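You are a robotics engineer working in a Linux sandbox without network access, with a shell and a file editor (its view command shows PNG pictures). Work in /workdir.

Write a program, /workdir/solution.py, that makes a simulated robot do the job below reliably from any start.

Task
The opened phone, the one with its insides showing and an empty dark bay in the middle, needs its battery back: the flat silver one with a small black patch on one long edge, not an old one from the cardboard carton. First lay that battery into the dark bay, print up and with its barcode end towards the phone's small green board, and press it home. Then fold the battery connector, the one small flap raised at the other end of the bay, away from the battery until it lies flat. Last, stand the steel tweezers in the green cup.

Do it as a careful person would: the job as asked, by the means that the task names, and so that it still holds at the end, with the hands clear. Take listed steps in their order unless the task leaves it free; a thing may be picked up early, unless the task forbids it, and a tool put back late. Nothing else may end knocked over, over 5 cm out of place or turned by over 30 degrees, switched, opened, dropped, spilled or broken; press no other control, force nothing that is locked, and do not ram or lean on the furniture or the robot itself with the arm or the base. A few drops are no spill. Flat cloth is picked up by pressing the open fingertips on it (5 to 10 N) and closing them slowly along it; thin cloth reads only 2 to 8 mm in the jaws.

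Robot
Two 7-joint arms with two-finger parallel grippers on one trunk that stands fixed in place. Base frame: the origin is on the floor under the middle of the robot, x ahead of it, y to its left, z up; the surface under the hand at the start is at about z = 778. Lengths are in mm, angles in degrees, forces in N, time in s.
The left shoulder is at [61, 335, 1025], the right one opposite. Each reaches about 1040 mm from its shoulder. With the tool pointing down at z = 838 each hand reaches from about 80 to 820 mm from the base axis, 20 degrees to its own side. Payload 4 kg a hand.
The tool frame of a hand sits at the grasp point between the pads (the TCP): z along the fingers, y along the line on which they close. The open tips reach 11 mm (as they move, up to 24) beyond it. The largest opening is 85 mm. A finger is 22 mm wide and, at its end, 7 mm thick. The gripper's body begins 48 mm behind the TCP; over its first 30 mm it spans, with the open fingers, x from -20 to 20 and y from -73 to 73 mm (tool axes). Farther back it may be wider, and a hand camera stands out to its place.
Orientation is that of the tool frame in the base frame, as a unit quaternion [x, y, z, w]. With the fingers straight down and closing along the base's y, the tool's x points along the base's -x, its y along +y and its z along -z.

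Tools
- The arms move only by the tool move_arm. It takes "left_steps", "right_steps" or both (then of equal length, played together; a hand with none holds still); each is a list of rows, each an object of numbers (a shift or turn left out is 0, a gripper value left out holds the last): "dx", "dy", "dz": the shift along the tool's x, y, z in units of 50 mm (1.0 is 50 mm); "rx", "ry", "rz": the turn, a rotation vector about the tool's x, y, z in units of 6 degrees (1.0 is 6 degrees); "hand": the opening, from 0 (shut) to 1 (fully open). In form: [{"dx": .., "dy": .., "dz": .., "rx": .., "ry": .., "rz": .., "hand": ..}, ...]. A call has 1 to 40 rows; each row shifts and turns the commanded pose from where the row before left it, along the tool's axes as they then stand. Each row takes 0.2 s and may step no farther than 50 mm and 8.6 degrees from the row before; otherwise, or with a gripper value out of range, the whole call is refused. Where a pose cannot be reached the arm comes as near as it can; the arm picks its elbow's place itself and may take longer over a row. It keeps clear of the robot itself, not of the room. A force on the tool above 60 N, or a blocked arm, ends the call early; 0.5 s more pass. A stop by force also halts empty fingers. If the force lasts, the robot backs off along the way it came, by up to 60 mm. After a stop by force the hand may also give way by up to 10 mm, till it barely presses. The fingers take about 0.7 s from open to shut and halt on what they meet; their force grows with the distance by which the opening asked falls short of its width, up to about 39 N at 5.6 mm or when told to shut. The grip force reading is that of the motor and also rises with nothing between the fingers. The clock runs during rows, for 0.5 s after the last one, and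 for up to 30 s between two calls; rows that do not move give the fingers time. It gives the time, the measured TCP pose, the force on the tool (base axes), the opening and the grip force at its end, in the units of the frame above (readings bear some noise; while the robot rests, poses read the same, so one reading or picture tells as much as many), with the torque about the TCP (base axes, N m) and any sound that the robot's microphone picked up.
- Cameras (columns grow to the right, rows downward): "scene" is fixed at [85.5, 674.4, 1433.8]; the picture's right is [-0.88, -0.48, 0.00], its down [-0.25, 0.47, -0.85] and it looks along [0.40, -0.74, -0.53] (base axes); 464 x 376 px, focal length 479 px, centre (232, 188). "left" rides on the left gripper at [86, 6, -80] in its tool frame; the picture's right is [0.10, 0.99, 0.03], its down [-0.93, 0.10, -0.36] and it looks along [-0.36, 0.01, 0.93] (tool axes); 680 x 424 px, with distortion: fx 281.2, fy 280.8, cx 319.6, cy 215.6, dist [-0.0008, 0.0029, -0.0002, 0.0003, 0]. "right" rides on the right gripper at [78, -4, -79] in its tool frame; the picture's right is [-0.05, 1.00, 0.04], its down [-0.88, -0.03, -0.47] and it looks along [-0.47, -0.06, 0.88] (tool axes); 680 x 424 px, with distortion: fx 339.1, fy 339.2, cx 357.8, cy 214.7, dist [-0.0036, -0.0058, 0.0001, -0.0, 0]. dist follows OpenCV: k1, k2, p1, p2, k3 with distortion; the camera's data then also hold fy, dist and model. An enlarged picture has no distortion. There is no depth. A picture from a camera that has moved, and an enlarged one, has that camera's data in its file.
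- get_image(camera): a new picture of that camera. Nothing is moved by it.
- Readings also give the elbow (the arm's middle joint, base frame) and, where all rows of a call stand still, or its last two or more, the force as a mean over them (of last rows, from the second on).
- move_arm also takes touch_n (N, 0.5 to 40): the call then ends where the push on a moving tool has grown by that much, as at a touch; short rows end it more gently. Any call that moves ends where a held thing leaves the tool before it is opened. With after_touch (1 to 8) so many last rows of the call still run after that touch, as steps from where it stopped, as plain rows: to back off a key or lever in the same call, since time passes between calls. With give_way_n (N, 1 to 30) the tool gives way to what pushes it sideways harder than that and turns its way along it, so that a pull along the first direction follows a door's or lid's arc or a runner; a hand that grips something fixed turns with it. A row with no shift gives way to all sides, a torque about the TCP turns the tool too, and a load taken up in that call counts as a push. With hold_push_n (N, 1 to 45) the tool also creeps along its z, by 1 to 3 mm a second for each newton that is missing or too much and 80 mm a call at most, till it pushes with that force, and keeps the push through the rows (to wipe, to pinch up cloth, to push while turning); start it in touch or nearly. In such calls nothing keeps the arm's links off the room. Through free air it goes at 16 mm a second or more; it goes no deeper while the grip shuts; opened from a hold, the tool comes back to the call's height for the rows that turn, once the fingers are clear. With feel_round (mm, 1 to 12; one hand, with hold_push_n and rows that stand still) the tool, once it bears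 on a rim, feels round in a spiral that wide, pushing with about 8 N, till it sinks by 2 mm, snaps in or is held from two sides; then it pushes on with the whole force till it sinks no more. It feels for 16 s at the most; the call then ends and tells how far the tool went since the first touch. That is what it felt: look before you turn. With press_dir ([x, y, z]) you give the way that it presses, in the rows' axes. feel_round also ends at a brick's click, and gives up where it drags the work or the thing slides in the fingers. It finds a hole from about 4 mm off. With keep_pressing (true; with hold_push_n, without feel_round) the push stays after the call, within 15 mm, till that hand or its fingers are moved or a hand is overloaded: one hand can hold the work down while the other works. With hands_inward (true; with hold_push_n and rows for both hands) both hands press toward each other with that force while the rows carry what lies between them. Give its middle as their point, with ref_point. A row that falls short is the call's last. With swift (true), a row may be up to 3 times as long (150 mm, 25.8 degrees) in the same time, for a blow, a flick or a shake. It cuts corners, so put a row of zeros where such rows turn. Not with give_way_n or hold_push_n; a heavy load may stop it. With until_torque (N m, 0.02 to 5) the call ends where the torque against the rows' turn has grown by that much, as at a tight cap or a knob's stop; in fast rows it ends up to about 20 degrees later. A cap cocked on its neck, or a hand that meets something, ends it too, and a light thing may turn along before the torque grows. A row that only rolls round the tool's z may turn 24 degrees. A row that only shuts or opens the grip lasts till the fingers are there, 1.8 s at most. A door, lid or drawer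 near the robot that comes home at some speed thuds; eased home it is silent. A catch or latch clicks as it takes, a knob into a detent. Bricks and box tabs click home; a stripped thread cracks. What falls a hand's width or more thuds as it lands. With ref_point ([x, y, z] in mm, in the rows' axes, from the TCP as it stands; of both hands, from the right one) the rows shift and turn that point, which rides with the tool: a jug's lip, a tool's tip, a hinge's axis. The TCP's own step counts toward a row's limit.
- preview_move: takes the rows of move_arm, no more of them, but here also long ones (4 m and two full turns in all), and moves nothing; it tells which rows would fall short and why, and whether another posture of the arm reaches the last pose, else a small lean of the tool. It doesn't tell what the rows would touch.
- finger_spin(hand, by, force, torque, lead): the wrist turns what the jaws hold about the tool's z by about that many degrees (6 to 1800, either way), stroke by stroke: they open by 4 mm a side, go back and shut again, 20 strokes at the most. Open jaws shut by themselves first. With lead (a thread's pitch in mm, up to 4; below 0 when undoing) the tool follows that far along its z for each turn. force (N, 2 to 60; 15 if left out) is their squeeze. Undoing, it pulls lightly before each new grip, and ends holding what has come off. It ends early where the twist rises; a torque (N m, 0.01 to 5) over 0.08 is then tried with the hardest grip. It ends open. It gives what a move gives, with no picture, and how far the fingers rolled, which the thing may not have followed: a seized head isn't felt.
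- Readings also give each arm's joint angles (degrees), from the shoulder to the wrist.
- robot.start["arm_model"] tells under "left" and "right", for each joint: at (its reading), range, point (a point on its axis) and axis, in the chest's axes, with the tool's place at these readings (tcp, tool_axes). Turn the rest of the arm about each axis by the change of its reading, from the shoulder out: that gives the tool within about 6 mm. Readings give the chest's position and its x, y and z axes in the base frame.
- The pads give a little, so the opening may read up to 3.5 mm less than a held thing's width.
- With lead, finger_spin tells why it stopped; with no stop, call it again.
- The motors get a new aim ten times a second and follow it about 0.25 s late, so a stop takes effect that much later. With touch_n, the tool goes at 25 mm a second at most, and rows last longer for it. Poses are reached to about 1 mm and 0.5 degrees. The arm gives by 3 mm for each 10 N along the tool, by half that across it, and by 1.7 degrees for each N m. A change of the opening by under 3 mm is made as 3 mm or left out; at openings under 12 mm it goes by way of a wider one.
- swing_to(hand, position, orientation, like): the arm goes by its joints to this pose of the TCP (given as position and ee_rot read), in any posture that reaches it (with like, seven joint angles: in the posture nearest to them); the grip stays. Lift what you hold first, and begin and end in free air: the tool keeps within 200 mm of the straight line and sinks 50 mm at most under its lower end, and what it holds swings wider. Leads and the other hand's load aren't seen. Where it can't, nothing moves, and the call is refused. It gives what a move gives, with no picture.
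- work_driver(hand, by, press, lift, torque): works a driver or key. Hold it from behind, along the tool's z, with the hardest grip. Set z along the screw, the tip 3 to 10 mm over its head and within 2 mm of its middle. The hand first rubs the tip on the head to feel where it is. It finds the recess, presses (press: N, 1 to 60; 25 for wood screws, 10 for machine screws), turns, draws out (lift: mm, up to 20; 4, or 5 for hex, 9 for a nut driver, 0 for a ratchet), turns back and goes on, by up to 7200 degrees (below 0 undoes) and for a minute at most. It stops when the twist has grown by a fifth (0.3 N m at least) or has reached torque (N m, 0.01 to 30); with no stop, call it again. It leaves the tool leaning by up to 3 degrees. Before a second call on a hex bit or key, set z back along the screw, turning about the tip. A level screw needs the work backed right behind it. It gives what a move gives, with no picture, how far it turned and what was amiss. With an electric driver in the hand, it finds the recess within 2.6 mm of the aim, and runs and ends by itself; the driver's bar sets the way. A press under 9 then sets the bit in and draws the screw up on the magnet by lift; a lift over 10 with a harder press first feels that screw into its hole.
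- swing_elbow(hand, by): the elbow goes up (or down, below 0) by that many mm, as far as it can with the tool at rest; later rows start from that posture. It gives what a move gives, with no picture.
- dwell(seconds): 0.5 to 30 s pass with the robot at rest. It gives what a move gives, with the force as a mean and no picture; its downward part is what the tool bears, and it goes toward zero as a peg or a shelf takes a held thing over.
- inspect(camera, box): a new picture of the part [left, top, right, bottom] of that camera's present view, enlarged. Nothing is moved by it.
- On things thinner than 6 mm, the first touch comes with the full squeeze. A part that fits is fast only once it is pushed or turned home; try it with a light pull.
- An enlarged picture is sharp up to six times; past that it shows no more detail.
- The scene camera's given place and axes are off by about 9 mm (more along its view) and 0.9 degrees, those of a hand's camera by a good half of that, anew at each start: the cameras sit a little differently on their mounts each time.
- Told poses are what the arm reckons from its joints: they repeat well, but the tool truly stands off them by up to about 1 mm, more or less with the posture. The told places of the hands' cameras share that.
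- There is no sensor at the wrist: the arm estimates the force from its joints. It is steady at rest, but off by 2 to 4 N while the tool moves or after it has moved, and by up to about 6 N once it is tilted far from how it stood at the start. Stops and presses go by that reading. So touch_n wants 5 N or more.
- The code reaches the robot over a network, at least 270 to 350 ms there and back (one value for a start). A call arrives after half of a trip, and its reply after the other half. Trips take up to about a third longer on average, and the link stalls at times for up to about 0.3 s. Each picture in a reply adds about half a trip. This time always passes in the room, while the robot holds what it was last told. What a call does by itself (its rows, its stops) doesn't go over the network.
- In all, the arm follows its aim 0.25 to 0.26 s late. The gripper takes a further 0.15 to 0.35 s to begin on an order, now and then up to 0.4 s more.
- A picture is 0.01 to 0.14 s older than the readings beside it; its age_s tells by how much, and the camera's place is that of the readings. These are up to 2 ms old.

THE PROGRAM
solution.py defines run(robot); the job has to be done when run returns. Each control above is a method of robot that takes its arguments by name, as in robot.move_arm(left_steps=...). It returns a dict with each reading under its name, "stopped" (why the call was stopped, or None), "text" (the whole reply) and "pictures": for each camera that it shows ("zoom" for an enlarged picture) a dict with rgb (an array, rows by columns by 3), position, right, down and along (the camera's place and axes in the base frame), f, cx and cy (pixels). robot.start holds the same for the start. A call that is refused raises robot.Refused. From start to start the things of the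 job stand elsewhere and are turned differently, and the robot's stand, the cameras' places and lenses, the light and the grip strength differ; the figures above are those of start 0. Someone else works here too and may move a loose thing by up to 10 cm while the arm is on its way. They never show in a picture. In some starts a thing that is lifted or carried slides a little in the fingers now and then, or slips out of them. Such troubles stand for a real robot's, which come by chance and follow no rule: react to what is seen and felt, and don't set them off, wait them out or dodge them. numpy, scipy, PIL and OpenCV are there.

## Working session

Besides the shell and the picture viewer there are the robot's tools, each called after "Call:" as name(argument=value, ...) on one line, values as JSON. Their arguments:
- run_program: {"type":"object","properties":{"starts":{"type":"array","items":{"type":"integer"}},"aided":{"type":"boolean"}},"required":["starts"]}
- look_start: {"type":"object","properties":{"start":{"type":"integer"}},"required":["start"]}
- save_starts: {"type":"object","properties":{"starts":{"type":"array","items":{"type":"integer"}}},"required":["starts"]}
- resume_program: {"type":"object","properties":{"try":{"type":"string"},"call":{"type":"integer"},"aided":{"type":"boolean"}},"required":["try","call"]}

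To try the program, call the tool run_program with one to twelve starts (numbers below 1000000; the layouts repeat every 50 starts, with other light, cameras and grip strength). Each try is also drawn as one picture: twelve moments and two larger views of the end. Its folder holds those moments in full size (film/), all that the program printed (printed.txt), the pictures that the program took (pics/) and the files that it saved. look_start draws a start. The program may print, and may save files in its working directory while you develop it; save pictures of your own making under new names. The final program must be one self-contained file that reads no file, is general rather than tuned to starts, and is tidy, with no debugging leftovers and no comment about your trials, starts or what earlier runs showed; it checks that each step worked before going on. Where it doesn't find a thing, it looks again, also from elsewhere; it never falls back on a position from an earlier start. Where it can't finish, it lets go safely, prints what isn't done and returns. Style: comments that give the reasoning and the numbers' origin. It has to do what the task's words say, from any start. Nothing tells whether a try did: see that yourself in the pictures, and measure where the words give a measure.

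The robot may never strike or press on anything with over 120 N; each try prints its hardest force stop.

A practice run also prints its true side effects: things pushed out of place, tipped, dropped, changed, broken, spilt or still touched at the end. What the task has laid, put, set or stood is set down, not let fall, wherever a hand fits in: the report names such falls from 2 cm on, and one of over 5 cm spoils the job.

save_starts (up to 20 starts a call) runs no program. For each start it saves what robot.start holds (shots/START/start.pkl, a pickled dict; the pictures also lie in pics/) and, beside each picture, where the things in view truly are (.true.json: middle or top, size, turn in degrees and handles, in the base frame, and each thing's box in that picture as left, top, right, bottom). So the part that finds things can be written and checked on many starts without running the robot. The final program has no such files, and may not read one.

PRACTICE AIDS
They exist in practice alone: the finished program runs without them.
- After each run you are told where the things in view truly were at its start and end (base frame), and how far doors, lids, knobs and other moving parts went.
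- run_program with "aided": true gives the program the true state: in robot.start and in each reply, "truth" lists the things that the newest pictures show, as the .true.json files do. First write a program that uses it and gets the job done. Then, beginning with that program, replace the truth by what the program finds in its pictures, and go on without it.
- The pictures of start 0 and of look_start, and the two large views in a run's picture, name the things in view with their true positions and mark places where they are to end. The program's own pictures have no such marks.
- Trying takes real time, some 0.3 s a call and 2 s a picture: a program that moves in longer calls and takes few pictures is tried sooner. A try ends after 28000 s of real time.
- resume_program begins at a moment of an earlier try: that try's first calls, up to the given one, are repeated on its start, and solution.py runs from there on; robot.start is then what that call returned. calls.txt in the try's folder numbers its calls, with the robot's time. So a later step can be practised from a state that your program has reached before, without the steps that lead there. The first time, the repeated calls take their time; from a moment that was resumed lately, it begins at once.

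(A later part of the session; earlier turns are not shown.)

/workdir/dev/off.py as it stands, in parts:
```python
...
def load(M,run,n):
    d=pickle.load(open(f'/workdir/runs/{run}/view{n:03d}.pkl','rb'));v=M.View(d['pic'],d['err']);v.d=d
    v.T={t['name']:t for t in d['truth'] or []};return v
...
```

Call:
run_program(starts=[40,41,42,43,44,45,46,47,48,49])

```text
start 40: the program ran to its end; ended at 208 s after 103 calls; force stops 0; side effects: none; picture: runs/038_start40/film.png
truly, at the start (base frame, mm): opened phone middle [432.0, 149.0, 778.0], turned -90.0 degrees; battery connector middle [454.0, 170.0, 786.0], turned to 84.6 degrees (shut 0.0, open 100.0); steel tweezers middle [483.0, -18.0, 779.0], turned 15.0 degrees; green cup middle [848.0, 30.0, 807.0], turned 38.0 degrees; taped camera module middle [407.0, 350.0, 892.0], turned 2.0 degrees; carded battery middle [504.0, 477.0, 937.0], turned -107.0 degrees; lens sticker strip middle [455.0, 356.0, 855.0], turned 2.0 degrees; green display box middle [507.0, 423.0, 885.0], turned -87.0 degrees; blue sticker middle [359.0, 352.0, 861.0], turned 2.0 degrees; green display box middle [507.0, 424.0, 845.0], turned -87.0 degrees; soldering iron middle [375.0, -196.0, 846.0], turned -171.0 degrees; green display box middle [507.0, 425.0, 805.0], turned -88.0 degrees; screen protector pack middle [522.0, 316.0, 785.0], turned -86.0 degrees; pry card middle [408.0, 253.0, 775.0], turned -8.0 degrees; flat black brush middle [482.0, -143.0, 785.0], turned 23.0 degrees; cleaning toothbrush middle [460.0, -106.0, 784.0], turned 1.0 degrees
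truly, at the end (base frame, mm): opened phone middle [433.0, 149.0, 778.0], turned -90.0 degrees; battery connector middle [454.0, 176.0, 780.0], turned to -0.0 degrees (shut 0.0, open 100.0); steel tweezers middle [863.0, 35.0, 833.0], turned -153.0 degrees; green cup middle [848.0, 30.0, 807.0], turned 38.0 degrees; carded battery middle [504.0, 477.0, 937.0], turned -107.0 degrees; glue tube middle [593.0, -172.0, 813.0], turned 19.0 degrees; black charger middle [594.0, -99.0, 784.0], turned 12.0 degrees; thin tape roll middle [648.0, -58.0, 787.0], turned -120.0 degrees; charging flex cable middle [603.0, -73.0, 779.0], turned -88.0 degrees; pink screwdriver swivel cap middle [525.0, -79.0, 782.0], turned to 0.1 degrees (shut 0.0, open 360.0); ribbon cable middle [598.0, -8.0, 778.0], turned -91.0 degrees; lilac cable box middle [611.0, -177.0, 787.0], turned -88.0 degrees; taped camera module middle [407.0, 350.0, 892.0], turned 2.0 degrees; grey screwdriver swivel cap middle [494.0, -52.0, 784.0], turned to 0.0 degrees (shut 0.0, open 360.0); rubber band middle [513.0, -41.0, 776.0], turned -88.0 degrees; metal spudger middle [489.0, -72.0, 776.0], turned -169.0 degrees
truly, parts that move: battery connector turns from 0 (shut) to 100 (open) degrees: 84.6 at the start, -0 to 84.6 on the way, -0 at the end; steel tweezers leg turns from 0 (shut) to 5 (open) degrees: -0 at the start, -0 to 5.1 on the way, -0 at the end; grey screwdriver swivel cap turns from 0 (shut) to 360 (open) degrees: 0 at the start, 0 to 0 on the way, 0 at the end; phone power key slides from 0 (shut) to 1 (open) mm: -0 at the start, -0 to -0 on the way, -0 at the end; display connector turns from 0 (shut) to 100 (open) degrees: -0 at the start, -0 to -0 on the way, -0 at the end; phone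 volume key slides from 0 (shut) to 1 (open) mm: -0 at the start, -0 to -0 on the way, -0 at the end; sim tray catch slides from 0 (shut) to 1 (open) mm: -0 at the start, -0 to -0 on the way, -0 at the end; pink screwdriver swivel cap turns from 0 (shut) to 360 (open) degrees: 0.1 at the start, 0.1 to 0.1 on the way, 0.1 at the end

start 41: the program ran to its end; ended at 189 s after 97 calls; force stops 0; side effects: none; picture: runs/038_start41/film.png
truly, at the start (base frame, mm): opened phone middle [426.0, 107.0, 782.0], turned -90.0 degrees; battery connector middle [448.0, 128.0, 790.0], turned to 85.8 degrees (shut 0.0, open 100.0); steel tweezers middle [473.0, -55.0, 783.0], turned 21.0 degrees; green cup middle [842.0, -23.0, 811.0], turned -76.0 degrees; taped camera module middle [402.0, 309.0, 896.0], turned 2.0 degrees; blue sticker middle [354.0, 310.0, 865.0], turned 2.0 degrees; lens sticker strip middle [450.0, 314.0, 859.0], turned 2.0 degrees; soldering iron middle [367.0, -238.0, 850.0], turned -171.0 degrees; green display box middle [502.0, 381.0, 893.0], turned -87.0 degrees; grey precision screwdriver middle [433.0, -105.0, 787.0], turned -169.0 degrees; carded battery middle [498.0, 432.0, 940.0], turned -71.0 degrees; grey screwdriver swivel cap middle [486.0, -95.0, 788.0], turned to 0.0 degrees (shut 0.0, open 360.0); pink precision screwdriver middle [459.0, -123.0, 786.0], turned -178.0 degrees; cleaning toothbrush middle [452.0, -148.0, 788.0], turned 1.0 degrees; steel tweezers leg middle [475.0, -61.0, 783.0], turned to -0.0 degrees (shut 0.0, open 5.0); pink screwdriver swivel cap middle [517.0, -121.0, 786.0], turned to 0.1 degrees (shut 0.0, open 360.0)
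truly, at the end (base frame, mm): opened phone middle [426.0, 107.0, 782.0], turned -90.0 degrees; steel tweezers middle [856.0, -23.0, 836.0], turned -164.0 degrees; green cup middle [840.0, -24.0, 811.0], turned -76.0 degrees; carded battery middle [498.0, 432.0, 940.0], turned -71.0 degrees; thin tape roll middle [625.0, -91.0, 796.0], turned -88.0 degrees; ribbon cable middle [591.0, -51.0, 782.0], turned -91.0 degrees; charging flex cable middle [595.0, -117.0, 782.0], turned -88.0 degrees; black charger middle [586.0, -142.0, 789.0], turned 12.0 degrees; phone middle frame middle [571.0, 43.0, 792.0], turned -96.0 degrees; glue tube middle [585.0, -215.0, 816.0], turned 18.0 degrees; clear phone case middle [604.0, 3.0, 786.0], turned -89.0 degrees; pink screwdriver swivel cap middle [517.0, -121.0, 786.0], turned to 0.1 degrees (shut 0.0, open 360.0); rubber band middle [505.0, -83.0, 780.0], turned -88.0 degrees; grey screwdriver swivel cap middle [486.0, -95.0, 788.0], turned to 0.0 degrees (shut 0.0, open 360.0); green display box middle [502.0, 381.0, 893.0], turned -87.0 degrees; metal spudger middle [481.0, -114.0, 780.0], turned -169.0 degrees
truly, parts that move: battery connector turns from 0 (shut) to 100 (open) degrees: 85.8 at the start, -0 to 85.8 on the way, -0 at the end; grey screwdriver swivel cap turns from 0 (shut) to 360 (open) degrees: 0 at the start, 0 to 0 on the way, 0 at the end; steel tweezers leg turns from 0 (shut) to 5 (open) degrees: -0 at the start, -0 to 5.1 on the way, -0 at the end; pink screwdriver swivel cap turns from 0 (shut) to 360 (open) degrees: 0.1 at the start, 0.1 to 0.1 on the way, 0.1 at the end; phone power key slides from 0 (shut) to 1 (open) mm: -0 at the start, -0 to -0 on the way, -0 at the end; display connector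 turns from 0 (shut) to 100 (open) degrees: -0 at the start, -0 to -0 on the way, -0 at the end; phone volume key slides from 0 (shut) to 1 (open) mm: -0 at the start, -0 to -0 on the way, -0 at the end

start 42: the program ran to its end; ended at 247 s after 127 calls; force stops 0; side effects: none; picture: runs/038_start42/film.png
truly, at the start (base frame, mm): opened phone middle [414.0, 150.0, 786.0], turned -85.0 degrees; battery connector middle [435.0, 172.0, 794.0], turned to 86.7 degrees (shut 0.0, open 100.0); steel tweezers middle [469.0, -10.0, 787.0], turned 23.0 degrees; green cup middle [834.0, 52.0, 815.0], turned 145.0 degrees; taped camera module middle [375.0, 349.0, 900.0], turned 7.0 degrees; lens sticker strip middle [422.0, 358.0, 864.0], turned 7.0 degrees; green display box middle [469.0, 429.0, 895.0], turned -83.0 degrees; carded battery middle [436.0, 492.0, 945.0], turned -119.0 degrees; soldering iron middle [383.0, -198.0, 854.0], turned -167.0 degrees; green display box middle [469.0, 430.0, 854.0], turned -83.0 degrees; screen protector pack middle [492.0, 323.0, 794.0], turned -82.0 degrees; grey precision screwdriver middle [438.0, -61.0, 791.0], turned -164.0 degrees; pink precision screwdriver middle [466.0, -77.0, 790.0], turned -174.0 degrees; cleaning toothbrush middle [460.0, -103.0, 792.0], turned 5.0 degrees; flux pen middle [538.0, 283.0, 795.0], turned 6.0 degrees; wooden-handled pry stick middle [524.0, 281.0, 788.0], turned 4.0 degrees
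truly, at the end (base frame, mm): opened phone middle [415.0, 150.0, 786.0], turned -85.0 degrees; battery connector middle [434.0, 178.0, 788.0], turned to -0.0 degrees (shut 0.0, open 100.0); steel tweezers middle [849.0, 58.0, 841.0], turned -155.0 degrees; green cup middle [834.0, 52.0, 815.0], turned 145.0 degrees; carded battery middle [436.0, 492.0, 945.0], turned -119.0 degrees; glue tube middle [598.0, -158.0, 821.0], turned 23.0 degrees; thin tape roll middle [629.0, -32.0, 800.0], turned -84.0 degrees; black charger middle [594.0, -85.0, 793.0], turned 17.0 degrees; charging flex cable middle [601.0, -60.0, 787.0], turned -83.0 degrees; green display box middle [469.0, 429.0, 895.0], turned -83.0 degrees; pink screwdriver swivel cap middle [523.0, -71.0, 791.0], turned to 0.1 degrees (shut 0.0, open 360.0); lilac cable box middle [616.0, -162.0, 795.0], turned -83.0 degrees; taped camera module middle [375.0, 349.0, 900.0], turned 7.0 degrees; ribbon cable middle [591.0, 5.0, 786.0], turned -86.0 degrees; grey screwdriver swivel cap middle [490.0, -46.0, 792.0], turned to 0.0 degrees (shut 0.0, open 360.0); rubber band middle [508.0, -33.0, 784.0], turned -83.0 degrees
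truly, parts that move: battery connector turns from 0 (shut) to 100 (open) degrees: 86.7 at the start, -0 to 86.7 on the way, -0 at the end; grey screwdriver swivel cap turns from 0 (shut) to 360 (open) degrees: 0 at the start, 0 to 0 on the way, 0 at the end; pink screwdriver swivel cap turns from 0 (shut) to 360 (open) degrees: 0.1 at the start, 0.1 to 0.1 on the way, 0.1 at the end; steel tweezers leg turns from 0 (shut) to 5 (open) degrees: -0 at the start, -0 to 5.1 on the way, -0 at the end; phone power key slides from 0 (shut) to 1 (open) mm: -0 at the start, -0 to -0 on the way, -0 at the end; display connector turns from 0 (shut) to 100 (open) degrees: -0 at the start, -0 to -0 on the way, -0 at the end; phone volume key slides from 0 (shut) to 1 (open) mm: -0 at the start, -0 to -0 on the way, -0 at the end; sim tray catch slides from 0 (shut) to 1 (open) mm: -0 at the start, -0 to -0 on the way, -0 at the end

start 43: the program ran to its end; ended at 245 s after 141 calls; force stops 0; side effects: none; picture: runs/038_start43/film.png
truly, at the start (base frame, mm): opened phone middle [422.0, 76.0, 783.0], turned -97.0 degrees; steel tweezers middle [439.0, -93.0, 784.0], turned 11.0 degrees; green cup middle [817.0, -160.0, 812.0], turned 141.0 degrees; glue tube middle [541.0, -262.0, 817.0], turned 11.0 degrees; soldering iron middle [322.0, -258.0, 851.0], turned -178.0 degrees; white charger middle [521.0, -325.0, 812.0], turned 119.0 degrees; old battery middle [408.0, -309.0, 806.0], turned -5.0 degrees; old battery middle [410.0, -314.0, 806.0], turned -5.0 degrees; red plastic spudger middle [506.0, -363.0, 813.0], turned -23.0 degrees; taped camera module middle [422.0, 280.0, 897.0], turned -5.0 degrees; old battery middle [411.0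, -320.0, 806.0], turned -5.0 degrees; rubber band middle [474.0, -268.0, 787.0], turned -99.0 degrees; rubber band middle [480.0, -251.0, 785.0], turned -94.0 degrees; old battery middle [407.0, -325.0, 806.0], turned -5.0 degrees; flat black brush middle [434.0, -219.0, 790.0], turned 16.0 degrees; rubber band middle [469.0, -245.0, 784.0], turned -94.0 degrees
truly, at the end (base frame, mm): opened phone middle [422.0, 77.0, 783.0], turned -97.0 degrees; steel tweezers middle [831.0, -160.0, 838.0], turned -170.0 degrees; green cup middle [816.0, -160.0, 812.0], turned 141.0 degrees; carded battery middle [528.0, 413.0, 942.0], turned -129.0 degrees; phone middle frame middle [555.0, -2.0, 794.0], turned -96.0 degrees; thin tape roll middle [596.0, -144.0, 797.0], turned -95.0 degrees; clear phone case middle [586.0, -48.0, 787.0], turned -96.0 degrees; ribbon cable middle [566.0, -100.0, 783.0], turned -98.0 degrees; masking tape roll middle [714.0, -11.0, 797.0], turned -95.0 degrees; charging flex cable middle [563.0, -165.0, 783.0], turned -95.0 degrees; black charger middle [551.0, -189.0, 790.0], turned 5.0 degrees; sim tray middle [516.0, 23.0, 783.0], turned -80.0 degrees; blue phone middle [710.0, -1.0, 781.0], turned -95.0 degrees; phone back cover middle [518.0, 34.0, 782.0], turned -96.0 degrees; silicone repair mat middle [497.0, 2.0, 780.0], turned -95.0 degrees; rubber band middle [477.0, -122.0, 781.0], turned -95.0 degrees
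truly, parts that move: display connector turns from 0 (shut) to 100 (open) degrees: -0 at the start, -0 to -0 on the way, -0 at the end; phone power key slides from 0 (shut) to 1 (open) mm: -0 at the start, -0 to -0 on the way, -0 at the end; phone volume key slides from 0 (shut) to 1 (open) mm: -0 at the start, -0 to -0 on the way, -0 at the end; steel tweezers leg turns from 0 (shut) to 5 (open) degrees: -0 at the start, -0 to 5.1 on the way, -0 at the end; battery connector turns from 0 (shut) to 100 (open) degrees: 92.5 at the start, -0 to 92.5 on the way, -0 at the end; grey screwdriver swivel cap turns from 0 (shut) to 360 (open) degrees: 0 at the start, 0 to 0 on the way, 0 at the end; pink screwdriver swivel cap turns from 0 (shut) to 360 (open) degrees: 0.1 at the start, 0.1 to 0.1 on the way, 0.1 at the end

start 44: the program ran to its end; ended at 242 s after 123 calls; force stops 0; side effects: none; picture: runs/038_start44/film.png
truly, at the start (base frame, mm): opened phone middle [412.0, 149.0, 792.0], turned -90.0 degrees; steel tweezers middle [455.0, -18.0, 793.0], turned 11.0 degrees; green cup middle [770.0, -15.0, 821.0], turned 129.0 degrees; taped camera module middle [388.0, 351.0, 906.0], turned 2.0 degrees; blue sticker middle [340.0, 353.0, 875.0], turned 2.0 degrees; lens sticker strip middle [436.0, 356.0, 869.0], turned 2.0 degrees; soldering iron middle [354.0, -195.0, 860.0], turned -171.0 degrees; green display box middle [488.0, 424.0, 896.0], turned -87.0 degrees; carded battery middle [472.0, 499.0, 951.0], turned -42.0 degrees; green display box middle [488.0, 424.0, 857.0], turned -88.0 degrees; pry card middle [388.0, 253.0, 789.0], turned -8.0 degrees; phone volume key middle [374.0, 194.0, 793.0], slid to -0.0 (shut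 0.0, open 1.0); main board middle [413.0, 199.0, 793.0], turned -88.0 degrees; display connector middle [404.0, 176.0, 794.0], turned to -0.0 degrees (shut 0.0, open 100.0); screen protector pack middle [503.0, 316.0, 799.0], turned -87.0 degrees; grey precision screwdriver middle [420.0, -63.0, 797.0], turned -169.0 degrees
truly, at the end (base frame, mm): opened phone middle [413.0, 150.0, 792.0], turned -90.0 degrees; battery connector middle [435.0, 176.0, 794.0], turned to -0.0 degrees (shut 0.0, open 100.0); steel tweezers middle [784.0, -13.0, 847.0], turned -161.0 degrees; green cup middle [769.0, -15.0, 821.0], turned 129.0 degrees; carded battery middle [472.0, 499.0, 951.0], turned -42.0 degrees; thin tape roll middle [612.0, -48.0, 806.0], turned -88.0 degrees; glue tube middle [571.0, -172.0, 827.0], turned 18.0 degrees; black charger middle [573.0, -99.0, 799.0], turned 12.0 degrees; charging flex cable middle [582.0, -74.0, 793.0], turned -88.0 degrees; taped camera module middle [388.0, 351.0, 906.0], turned 2.0 degrees; ribbon cable middle [577.0, -8.0, 792.0], turned -91.0 degrees; green display box middle [488.0, 424.0, 896.0], turned -87.0 degrees; pink screwdriver swivel cap middle [504.0, -79.0, 796.0], turned to 0.1 degrees (shut 0.0, open 360.0); lilac cable box middle [589.0, -177.0, 801.0], turned -88.0 degrees; steel tweezers leg middle [783.0, -7.0, 847.0], turned to -0.0 degrees (shut 0.0, open 5.0); clear phone case middle [591.0, 45.0, 796.0], turned -89.0 degrees
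truly, parts that move: phone volume key slides from 0 (shut) to 1 (open) mm: -0 at the start, -0 to -0 on the way, -0 at the end; display connector turns from 0 (shut) to 100 (open) degrees: -0 at the start, -0 to -0 on the way, -0 at the end; steel tweezers leg turns from 0 (shut) to 5 (open) degrees: -0 at the start, -0 to 5.1 on the way, -0 at the end; grey screwdriver swivel cap turns from 0 (shut) to 360 (open) degrees: 0 at the start, 0 to 0 on the way, 0 at the end; pink screwdriver swivel cap turns from 0 (shut) to 360 (open) degrees: 0.1 at the start, 0.1 to 0.1 on the way, 0.1 at the end; battery connector turns from 0 (shut) to 100 (open) degrees: 99.5 at the start, -0 to 99.5 on the way, -0 at the end; sim tray catch slides from 0 (shut) to 1 (open) mm: -0 at the start, -0 to -0 on the way, -0 at the end; phone power key slides from 0 (shut) to 1 (open) mm: -0 at the start, -0 to -0 on the way, -0 at the end

start 45: the program ran to its end; ended at 205 s after 108 calls; force stops 0; side effects: none; picture: runs/038_start45/film.png
truly, at the start (base frame, mm): opened phone middle [415.0, 93.0, 785.0], turned -96.0 degrees; battery connector middle [439.0, 110.0, 793.0], turned to 99.1 degrees (shut 0.0, open 100.0); steel tweezers middle [433.0, -73.0, 786.0], turned 19.0 degrees; green cup middle [862.0, -300.0, 814.0], turned -75.0 degrees; taped camera module middle [413.0, 296.0, 898.0], turned -4.0 degrees; lens sticker strip middle [462.0, 296.0, 862.0], turned -4.0 degrees; blue sticker middle [366.0, 303.0, 868.0], turned -4.0 degrees; green display box middle [520.0, 357.0, 893.0], turned -94.0 degrees; main board middle [420.0, 142.0, 786.0], turned -94.0 degrees; display connector middle [410.0, 120.0, 787.0], turned to -0.0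 degrees (shut 0.0, open 100.0); phone volume key middle [382.0, 142.0, 786.0], slid to -0.0 (shut 0.0, open 1.0); phone power key middle [379.0, 115.0, 786.0], slid to -0.0 (shut 0.0, open 1.0); pry card middle [403.0, 199.0, 782.0], turned -14.0 degrees; board cover middle [511.0, 98.0, 784.0], turned -95.0 degrees; wooden-handled pry stick middle [547.0, 202.0, 786.0], turned -6.0 degrees; screen protector pack middle [524.0, 248.0, 792.0], turned -93.0 degrees
truly, at the end (base frame, mm): opened phone middle [415.0, 93.0, 785.0], turned -96.0 degrees; battery connector middle [440.0, 117.0, 787.0], turned to -0.0 degrees (shut 0.0, open 100.0); steel tweezers middle [878.0, -303.0, 839.0], turned 177.0 degrees; green cup middle [863.0, -299.0, 814.0], turned -75.0 degrees; carded battery middle [527.0, 422.0, 943.0], turned -68.0 degrees; thin tape roll middle [608.0, -114.0, 792.0], turned -123.0 degrees; phone middle frame middle [549.0, 16.0, 795.0], turned -96.0 degrees; clear phone case middle [580.0, -30.0, 789.0], turned -95.0 degrees; ribbon cable middle [561.0, -82.0, 784.0], turned -97.0 degrees; charging flex cable middle [558.0, -148.0, 785.0], turned -94.0 degrees; black charger middle [547.0, -172.0, 791.0], turned 6.0 degrees; masking tape roll middle [708.0, 9.0, 798.0], turned -94.0 degrees; glue tube middle [537.0, -245.0, 819.0], turned 12.0 degrees; pink screwdriver swivel cap middle [480.0, -144.0, 789.0], turned to 0.1 degrees (shut 0.0, open 360.0); rubber band middle [472.0, -105.0, 783.0], turned -94.0 degrees; taped camera module middle [413.0, 296.0, 898.0], turned -4.0 degrees
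truly, parts that move: battery connector turns from 0 (shut) to 100 (open) degrees: 99.1 at the start, -0 to 99.1 on the way, -0 at the end; display connector turns from 0 (shut) to 100 (open) degrees: -0 at the start, -0 to -0 on the way, -0 at the end; phone volume key slides from 0 (shut) to 1 (open) mm: -0 at the start, -0 to -0 on the way, -0 at the end; phone power key slides from 0 (shut) to 1 (open) mm: -0 at the start, -0 to -0 on the way, -0 at the end; grey screwdriver swivel cap turns from 0 (shut) to 360 (open) degrees: 0 at the start, 0 to 0 on the way, 0 at the end; steel tweezers leg turns from 0 (shut) to 5 (open) degrees: -0 at the start, -0 to 5.1 on the way, -0 at the end; pink screwdriver swivel cap turns from 0 (shut) to 360 (open) degrees: 0.1 at the start, 0.1 to 0.1 on the way, 0.1 at the end

start 46: the program ran to its end; ended at 209 s after 110 calls; force stops 0; side effects: none; picture: runs/038_start46/film.png
truly, at the start (base frame, mm): opened phone middle [472.0, 80.0, 796.0], turned -92.0 degrees; battery connector middle [495.0, 99.0, 804.0], turned to 93.6 degrees (shut 0.0, open 100.0); steel tweezers middle [513.0, -89.0, 797.0], turned 12.0 degrees; green cup middle [881.0, -87.0, 825.0], turned -67.0 degrees; taped camera module middle [456.0, 282.0, 909.0], turned 0.0 degrees; blue sticker middle [409.0, 286.0, 879.0], turned 0.0 degrees; lens sticker strip middle [505.0, 285.0, 873.0], turned 0.0 degrees; green display box middle [559.0, 351.0, 906.0], turned -90.0 degrees; carded battery middle [550.0, 423.0, 954.0], turned -136.0 degrees; soldering iron middle [399.0, -262.0, 863.0], turned -173.0 degrees; green display box middle [559.0, 351.0, 864.0], turned -90.0 degrees; pry card middle [452.0, 185.0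, 793.0], turned -10.0 degrees; phone volume key middle [436.0, 126.0, 797.0], slid to -0.0 (shut 0.0, open 1.0); grey precision screwdriver middle [470.0, -132.0, 801.0], turned -171.0 degrees; main board middle [474.0, 129.0, 797.0], turned -90.0 degrees; phone power key middle [435.0, 100.0, 797.0], slid to -0.0 (shut 0.0, open 1.0)
truly, at the end (base frame, mm): opened phone middle [472.0, 80.0, 796.0], turned -92.0 degrees; steel tweezers middle [896.0, -85.0, 850.0], turned -161.0 degrees; green cup middle [880.0, -87.0, 825.0], turned -67.0 degrees; carded battery middle [550.0, 423.0, 954.0], turned -136.0 degrees; phone middle frame middle [611.0, 12.0, 807.0], turned -92.0 degrees; ribbon cable middle [630.0, -85.0, 795.0], turned -93.0 degrees; clear phone case middle [646.0, -32.0, 800.0], turned -91.0 degrees; thin tape roll middle [677.0, -108.0, 804.0], turned -100.0 degrees; grey screwdriver swivel cap middle [523.0, -124.0, 802.0], turned to 0.0 degrees (shut 0.0, open 360.0); rubber band middle [543.0, -113.0, 794.0], turned -90.0 degrees; pink screwdriver swivel cap middle [553.0, -152.0, 800.0], turned to 0.1 degrees (shut 0.0, open 360.0); charging flex cable middle [632.0, -150.0, 796.0], turned -90.0 degrees; black charger middle [622.0, -175.0, 803.0], turned 10.0 degrees; sim tray middle [570.0, 34.0, 795.0], turned -75.0 degrees; silicone repair mat middle [552.0, 12.0, 792.0], turned -90.0 degrees; metal spudger middle [518.0, -143.0, 794.0], turned -171.0 degrees
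truly, parts that move: battery connector turns from 0 (shut) to 100 (open) degrees: 93.6 at the start, -0 to 93.6 on the way, -0 at the end; phone volume key slides from 0 (shut) to 1 (open) mm: -0 at the start, -0 to -0 on the way, -0 at the end; phone power key slides from 0 (shut) to 1 (open) mm: -0 at the start, -0 to -0 on the way, -0 at the end; grey screwdriver swivel cap turns from 0 (shut) to 360 (open) degrees: 0 at the start, 0 to 0 on the way, 0 at the end; steel tweezers leg turns from 0 (shut) to 5 (open) degrees: -0 at the start, -0 to 5.1 on the way, -0 at the end; display connector turns from 0 (shut) to 100 (open) degrees: -0 at the start, -0 to -0 on the way, -0 at the end; pink screwdriver swivel cap turns from 0 (shut) to 360 (open) degrees: 0.1 at the start, 0.1 to 0.1 on the way, 0.1 at the end

start 47: the program ran to its end; ended at 307 s after 165 calls; force stops 0; side effects: none; picture: runs/038_start47/film.png
truly, at the start (base frame, mm): opened phone middle [446.0, 103.0, 782.0], turned -95.0 degrees; battery connector middle [470.0, 121.0, 790.0], turned to 93.8 degrees (shut 0.0, open 100.0); steel tweezers middle [473.0, -64.0, 783.0], turned 13.0 degrees; green cup middle [864.0, -48.0, 811.0], turned 88.0 degrees; taped camera module middle [441.0, 306.0, 895.0], turned -3.0 degrees; blue sticker middle [393.0, 312.0, 865.0], turned -3.0 degrees; lens sticker strip middle [489.0, 307.0, 859.0], turned -3.0 degrees; soldering iron middle [356.0, -235.0, 849.0], turned -176.0 degrees; green display box middle [547.0, 369.0, 890.0], turned -93.0 degrees; carded battery middle [533.0, 431.0, 940.0], turned -95.0 degrees; phone volume key middle [413.0, 151.0, 783.0], slid to -0.0 (shut 0.0, open 1.0); pry card middle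 [432.0, 209.0, 779.0], turned -13.0 degrees; main board middle [451.0, 152.0, 783.0], turned -93.0 degrees; display connector middle [441.0, 130.0, 784.0], turned to -0.0 degrees (shut 0.0, open 100.0); phone power key middle [410.0, 125.0, 783.0], slid to -0.0 (shut 0.0, open 1.0); green display box middle [547.0, 369.0, 849.0], turned -93.0 degrees
truly, at the end (base frame, mm): opened phone middle [447.0, 102.0, 782.0], turned -95.0 degrees; steel tweezers middle [879.0, -45.0, 836.0], turned -157.0 degrees; green cup middle [864.0, -48.0, 811.0], turned 89.0 degrees; thin tape roll middle [626.0, -112.0, 796.0], turned -93.0 degrees; carded battery middle [533.0, 431.0, 940.0], turned -95.0 degrees; ribbon cable middle [596.0, -70.0, 781.0], turned -96.0 degrees; phone middle frame middle [582.0, 29.0, 793.0], turned -94.0 degrees; clear phone case middle [614.0, -17.0, 786.0], turned -94.0 degrees; charging flex cable middle [594.0, -135.0, 782.0], turned -93.0 degrees; black charger middle [583.0, -159.0, 789.0], turned 7.0 degrees; pink screwdriver swivel cap middle [516.0, -133.0, 786.0], turned to 0.2 degrees (shut 0.0, open 360.0); glue tube middle [575.0, -232.0, 816.0], turned 13.0 degrees; rubber band middle [507.0, -94.0, 780.0], turned -93.0 degrees; grey screwdriver swivel cap middle [487.0, -103.0, 788.0], turned to 0.0 degrees (shut 0.0, open 360.0); metal spudger middle [481.0, -122.0, 780.0], turned -174.0 degrees; sim tray middle [541.0, 52.0, 781.0], turned -78.0 degrees
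truly, parts that move: battery connector turns from 0 (shut) to 100 (open) degrees: 93.8 at the start, -0 to 93.8 on the way, -0 at the end; phone volume key slides from 0 (shut) to 1 (open) mm: -0 at the start, -0 to -0 on the way, -0 at the end; display connector turns from 0 (shut) to 100 (open) degrees: -0 at the start, -0 to -0 on the way, -0 at the end; phone power key slides from 0 (shut) to 1 (open) mm: -0 at the start, -0 to -0 on the way, -0 at the end; steel tweezers leg turns from 0 (shut) to 5 (open) degrees: -0 at the start, -0 to 5.1 on the way, -0 at the end; grey screwdriver swivel cap turns from 0 (shut) to 360 (open) degrees: 0 at the start, 0 to 0 on the way, 0 at the end; pink screwdriver swivel cap turns from 0 (shut) to 360 (open) degrees: 0.2 at the start, 0.2 to 0.2 on the way, 0.2 at the end

start 48: the program ran to its end; ended at 273 s after 142 calls; force stops 0; side effects: none; picture: runs/038_start48/film.png
truly, at the start (base frame, mm): opened phone middle [443.0, 101.0, 794.0], turned -86.0 degrees; battery connector middle [464.0, 123.0, 802.0], turned to 91.0 degrees (shut 0.0, open 100.0); steel tweezers middle [501.0, -66.0, 795.0], turned 22.0 degrees; green cup middle [826.0, -41.0, 823.0], turned -151.0 degrees; soldering iron middle [407.0, -246.0, 862.0], turned -167.0 degrees; soldering iron stand middle [441.0, -238.0, 828.0], turned -86.0 degrees; grey precision screwdriver middle [465.0, -110.0, 799.0], turned -165.0 degrees; cleaning toothbrush middle [486.0, -151.0, 800.0], turned 5.0 degrees; flat black brush middle [511.0, -187.0, 801.0], turned 27.0 degrees; scrap circuit board middle [469.0, -199.0, 791.0], turned -84.0 degrees; pink precision screwdriver middle [492.0, -126.0, 798.0], turned -174.0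 degrees; old battery middle [502.0, -280.0, 817.0], turned 6.0 degrees; taped camera module middle [406.0, 301.0, 908.0], turned 6.0 degrees; charging port board middle [441.0, -210.0, 788.0], turned -84.0 degrees; shield cover middle [415.0, -212.0, 788.0], turned -84.0 degrees; old battery middle [504.0, -285.0, 816.0], turned 6.0 degrees
truly, at the end (base frame, mm): opened phone middle [443.0, 102.0, 794.0], turned -86.0 degrees; steel tweezers middle [841.0, -40.0, 849.0], turned -162.0 degrees; green cup middle [825.0, -42.0, 823.0], turned -151.0 degrees; carded battery middle [494.0, 447.0, 952.0], turned -122.0 degrees; thin tape roll middle [659.0, -62.0, 803.0], turned -122.0 degrees; ribbon cable middle [618.0, -45.0, 794.0], turned -87.0 degrees; black charger middle [620.0, -136.0, 801.0], turned 16.0 degrees; glue tube middle [624.0, -208.0, 830.0], turned 22.0 degrees; charging flex cable middle [627.0, -110.0, 794.0], turned -84.0 degrees; pink screwdriver swivel cap middle [549.0, -120.0, 798.0], turned to 0.1 degrees (shut 0.0, open 360.0); phone middle frame middle [589.0, 50.0, 805.0], turned -86.0 degrees; grey screwdriver swivel cap middle [517.0, -96.0, 800.0], turned to 0.0 degrees (shut 0.0, open 360.0); rubber band middle [535.0, -83.0, 792.0], turned -84.0 degrees; clear phone case middle [628.0, 10.0, 798.0], turned -85.0 degrees; green display box middle [501.0, 380.0, 901.0], turned -83.0 degrees; metal spudger middle [514.0, -115.0, 792.0], turned -165.0 degrees
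truly, parts that move: battery connector turns from 0 (shut) to 100 (open) degrees: 91 at the start, -0 to 91 on the way, -0 at the end; phone power key slides from 0 (shut) to 1 (open) mm: -0 at the start, -0 to -0 on the way, -0 at the end; display connector turns from 0 (shut) to 100 (open) degrees: -0 at the start, -0 to -0 on the way, -0 at the end; phone volume key slides from 0 (shut) to 1 (open) mm: -0 at the start, -0 to -0 on the way, -0 at the end; steel tweezers leg turns from 0 (shut) to 5 (open) degrees: -0 at the start, -0 to 5.1 on the way, -0 at the end; grey screwdriver swivel cap turns from 0 (shut) to 360 (open) degrees: 0 at the start, 0 to 0 on the way, 0 at the end; pink screwdriver swivel cap turns from 0 (shut) to 360 (open) degrees: 0.1 at the start, 0.1 to 0.1 on the way, 0.1 at the end; sim tray catch slides from 0 (shut) to 1 (open) mm: -0 at the start, -0 to -0 on the way, -0 at the end

start 49: the program ran to its end; ended at 226 s after 119 calls; force stops 0; side effects: none; picture: runs/038_start49/film.png
truly, at the start (base frame, mm): opened phone middle [419.0, 67.0, 786.0], turned -93.0 degrees; battery connector middle [442.0, 87.0, 795.0], turned to 90.1 degrees (shut 0.0, open 100.0); steel tweezers middle [446.0, -100.0, 788.0], turned 24.0 degrees; green cup middle [929.0, -88.0, 816.0], turned 54.0 degrees; taped camera module middle [405.0, 270.0, 900.0], turned -1.0 degrees; green display box middle [508.0, 337.0, 893.0], turned -90.0 degrees; carded battery middle [498.0, 410.0, 945.0], turned -149.0 degrees; lens sticker strip middle [453.0, 273.0, 864.0], turned -1.0 degrees; green display box middle [508.0, 338.0, 853.0], turned -90.0 degrees; blue sticker middle [357.0, 274.0, 870.0], turned -1.0 degrees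; green display box middle [508.0, 338.0, 813.0], turned -91.0 degrees; screen protector pack middle [518.0, 229.0, 794.0], turned -90.0 degrees; flux pen middle [558.0, 184.0, 796.0], turned -2.0 degrees; wooden-handled pry stick middle [544.0, 184.0, 788.0], turned -3.0 degrees; display box middle [498.0, 345.0, 787.0], turned -91.0 degrees; pry card middle [400.0, 172.0, 784.0], turned -11.0 degrees
truly, at the end (base frame, mm): opened phone middle [419.0, 67.0, 786.0], turned -93.0 degrees; battery connector middle [442.0, 93.0, 788.0], turned to -0.0 degrees (shut 0.0, open 100.0); steel tweezers middle [945.0, -88.0, 841.0], turned -165.0 degrees; green cup middle [929.0, -89.0, 816.0], turned 54.0 degrees; carded battery middle [498.0, 410.0, 945.0], turned -149.0 degrees; phone middle frame middle [557.0, -1.0, 797.0], turned -92.0 degrees; clear phone case middle [592.0, -46.0, 790.0], turned -92.0 degrees; thin tape roll middle [620.0, -148.0, 797.0], turned -93.0 degrees; ribbon cable middle [576.0, -99.0, 786.0], turned -94.0 degrees; charging flex cable middle [576.0, -164.0, 787.0], turned -91.0 degrees; masking tape roll middle [716.0, 1.0, 800.0], turned -91.0 degrees; black charger middle [567.0, -189.0, 793.0], turned 9.0 degrees; sim tray middle [516.0, 21.0, 786.0], turned -76.0 degrees; rubber band middle [488.0, -127.0, 784.0], turned -91.0 degrees; pink screwdriver swivel cap middle [498.0, -165.0, 791.0], turned to 0.2 degrees (shut 0.0, open 360.0); silicone repair mat middle [499.0, -1.0, 783.0], turned -91.0 degrees
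truly, parts that move: battery connector turns from 0 (shut) to 100 (open) degrees: 90.1 at the start, -0 to 90.1 on the way, -0 at the end; grey screwdriver swivel cap turns from 0 (shut) to 360 (open) degrees: 0 at the start, 0 to 0 on the way, 0 at the end; display connector turns from 0 (shut) to 100 (open) degrees: -0 at the start, -0 to -0 on the way, -0 at the end; phone power key slides from 0 (shut) to 1 (open) mm: -0 at the start, -0 to -0 on the way, -0 at the end; phone volume key slides from 0 (shut) to 1 (open) mm: -0 at the start, -0 to -0 on the way, -0 at the end; steel tweezers leg turns from 0 (shut) to 5 (open) degrees: -0 at the start, -0 to 5.1 on the way, -0 at the end; pink screwdriver swivel cap turns from 0 (shut) to 360 (open) degrees: 0.2 at the start, 0.2 to 0.2 on the way, 0.2 at the end
```

```bash
cd /workdir; cat runs/038_start4*/printed.txt; ls runs/038_start47/pics | tr '\n' ' ' | cut -c1-900; echo; sed -n '30,48p' runs/038_start47/calls.txt | cut -c1-220; for s in 40 41 42 43 44 45 46 47 48 49; do echo $s $(grep -c "left the tool" runs/038_start$s/calls.txt); done
```

```text
000_left.json 000_left.png 000_right.json 000_right.png 000_scene.json 000_scene.png 007_right.json 007_right.png 008_zoom.json 008_zoom.png 009_zoom.json 009_zoom.png 012_zoom.json 012_zoom.png 014_zoom.json 014_zoom.png 017_zoom.json 017_zoom.png 019_zoom.json 019_zoom.png 022_zoom.json 022_zoom.png 024_zoom.json 024_zoom.png 027_zoom.json 027_zoom.png 031_zoom.json 031_zoom.png 032_zoom.json 032_zoom.png 036_zoom.json 036_zoom.png 038_zoom.json 038_zoom.png 053_zoom.json 053_zoom.png 057_zoom.json 057_zoom.png 058_zoom.json 058_zoom.png 061_zoom.json 061_zoom.png 063_zoom.json 063_zoom.png 077_zoom.json 077_zoom.png 081_zoom.json 081_zoom.png 082_zoom.json 082_zoom.png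 085_zoom.json 085_zoom.png 087_zoom.json 087_zoom.png 097_zoom.json 097_zoom.png 099_zoom.json 099_zoom.png 100_zoom.json 100_zoom.png 103_zoom.json 103_zoom.png 111_zoom.json 111_zoom.png 124_zoom.json 124_zoom.png 136

30 58.1 s move_arm
31 58.5 s inspect
32 60.2 s move_arm
33 62.9 s move_arm
34 64.1 s move_arm
35 65.8 s move_arm
36 67.4 s move_arm
37 69.6 s move_arm
38 71.2 s move_arm
39 72.8 s move_arm
40 81.7 s move_arm
41 82.7 s move_arm
42 84.3 s move_arm
43 84.6 s inspect
44 87.1 s move_arm
45 88.3 s move_arm
46 88.7 s inspect
47 89.6 s inspect
48 98.6 s move_arm
40 0
41 0
42 0
43 0
44 0
45 0
46 0
47 0
48 0
49 0
```

```bash
cd /workdir; python3 - <<'E'
import glob,json,os,numpy as np
from PIL import Image,ImageDraw
A=Image.new('RGB',(4*453,3*282));B=Image.new('RGB',(5*340,2*212))
for k,s in enumerate(range(40,50)):
    fs=sorted(glob.glob(f'runs/038_start{s}/pics/*.png'))[3:]
    r=[i for i,f in enumerate(fs) if f.endswith('right.png')]
    f=fs[r[1]-1]
    zs=[round(json.load(open(x[:-4]+'.json'))['position'][2]) for x in fs[:r[1]]]
    print(s,' '.join(map(str,zs)))
    im=Image.open(f).convert('RGB').resize((453,282),Image.LANCZOS);ImageDraw.Draw(im).text((4,4),str(s),fill='yellow');A.paste(im,(k%4*453,k//4*282))
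    im=Image.open(fs[-1]).convert('RGB').resize((340,212),Image.LANCZOS);ImageDraw.Draw(im).text((4,4),str(s),fill='red');B.paste(im,(k%5*340,k//5*212))
A.save('v/final_phone.png');B.save('v/final_cup.png')
E
```

```text
40 1109 1109 1109 1014 949 950 949 919 901 876 1103 1103 920 883 888 888 888 878 878 918 918 917
41 1110 1110 1110 1016 951 951 951 921 903 881 1108 1108 924 888 895 894 894 883 922 922 922
42 1113 1113 1113 1018 953 954 953 923 905 888 1115 1115 932 895 930 1114 1114 931 894 900 900 900 890 891 930 930 929
43 1106 1106 1106 1012 947 948 948 917 900 878 1104 1104 923 886 892 891 891 881 881 882 881 881 921 920 920
44 1110 1109 1110 1015 950 951 950 920 903 891 1117 1117 933 897 931 1117 1117 932 894 904 903 904 894 894 932 932 933
45 1105 1105 1105 1010 946 946 945 915 898 879 1105 1105 921 886 891 892 892 882 882 921 920 920
46 1111 1111 1111 1017 952 952 953 922 904 896 1122 1122 939 903 910 909 910 899 899 899 938 937 938
47 1108 1108 1108 1014 948 949 949 919 901 880 1105 1105 926 888 921 1106 1106 931 892 921 1106 1106 931 893 893 893 894 888 887 887 888 921 921 922
48 1108 1108 1108 1013 948 949 949 918 901 891 1118 1118 935 898 933 1118 1118 935 898 934 1117 1117 942 904 904 904 904 933 1117 1117 934 933 933
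49 1109 1109 1109 1015 950 950 950 920 902 885 1111 1111 927 891 898 898 898 888 887 888 928 927 927
```

View /workdir/v/final_phone.png

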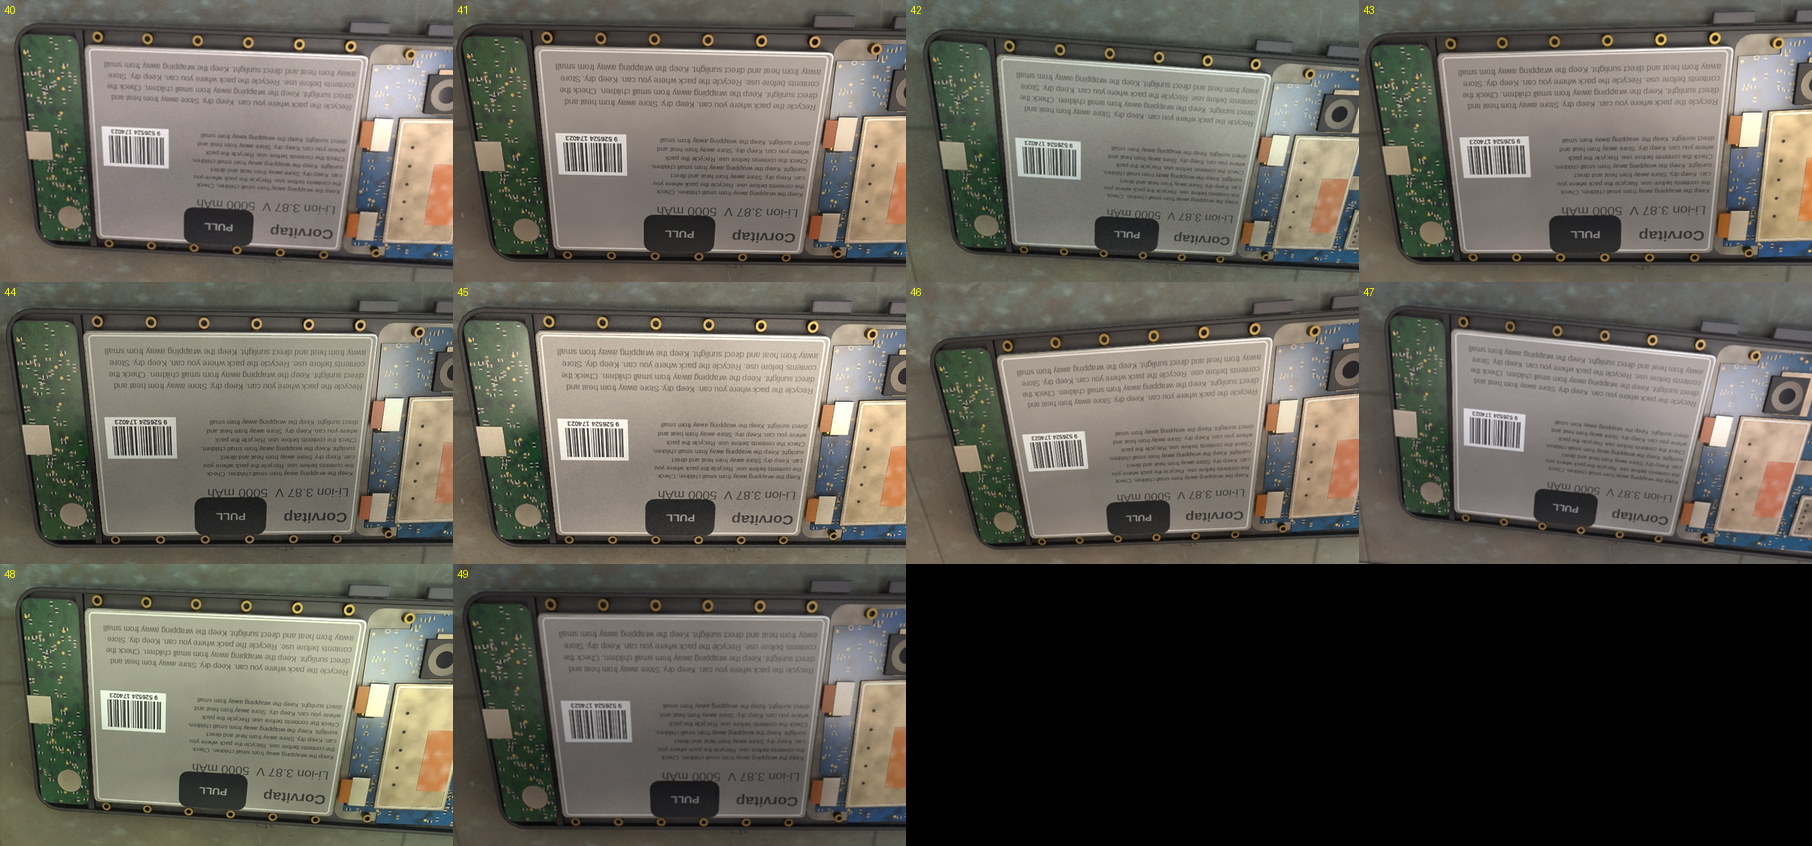

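View /workdir/v/final_cup.png

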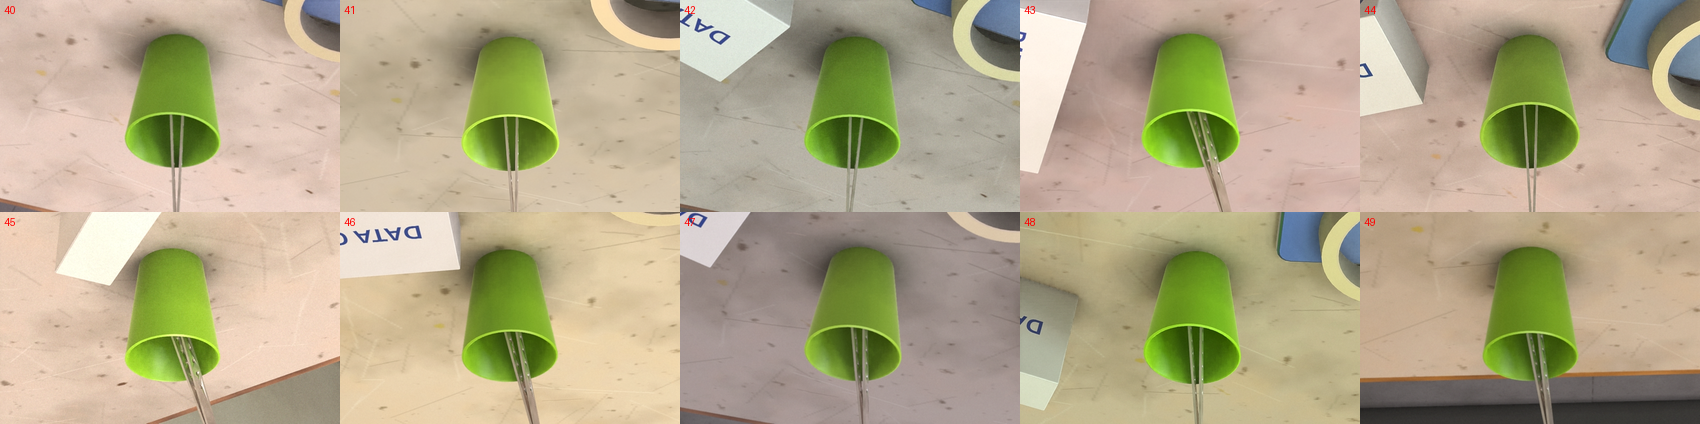

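```bash
cd /workdir; python3 - <<'E'
import glob,json
from PIL import Image,ImageDraw
A=Image.new('RGB',(4*400,4*250))
for k,s in enumerate((42,44,47,48)):
    fs=sorted(glob.glob(f'runs/038_start{s}/pics/*.png'))[3:]
    r=[i for i,f in enumerate(fs) if f.endswith('right.png')]
    hi=[f for f in fs[3:r[1]] if json.load(open(f[:-4]+'.json'))['position'][2]>1090][::2]
    for j,f in enumerate(hi):
        im=Image.open(f).convert('RGB').crop((140,30,540,280));ImageDraw.Draw(im).text((4,4),f'{s} look {j+1}',fill='yellow');A.paste(im,(j*400,k*250))
A.save('v/final_retry.png')
E
cmp solution.py dev/final_v3.py && cmp solution.py runs/038_start40/solution.py && echo same
```

```text
same
```

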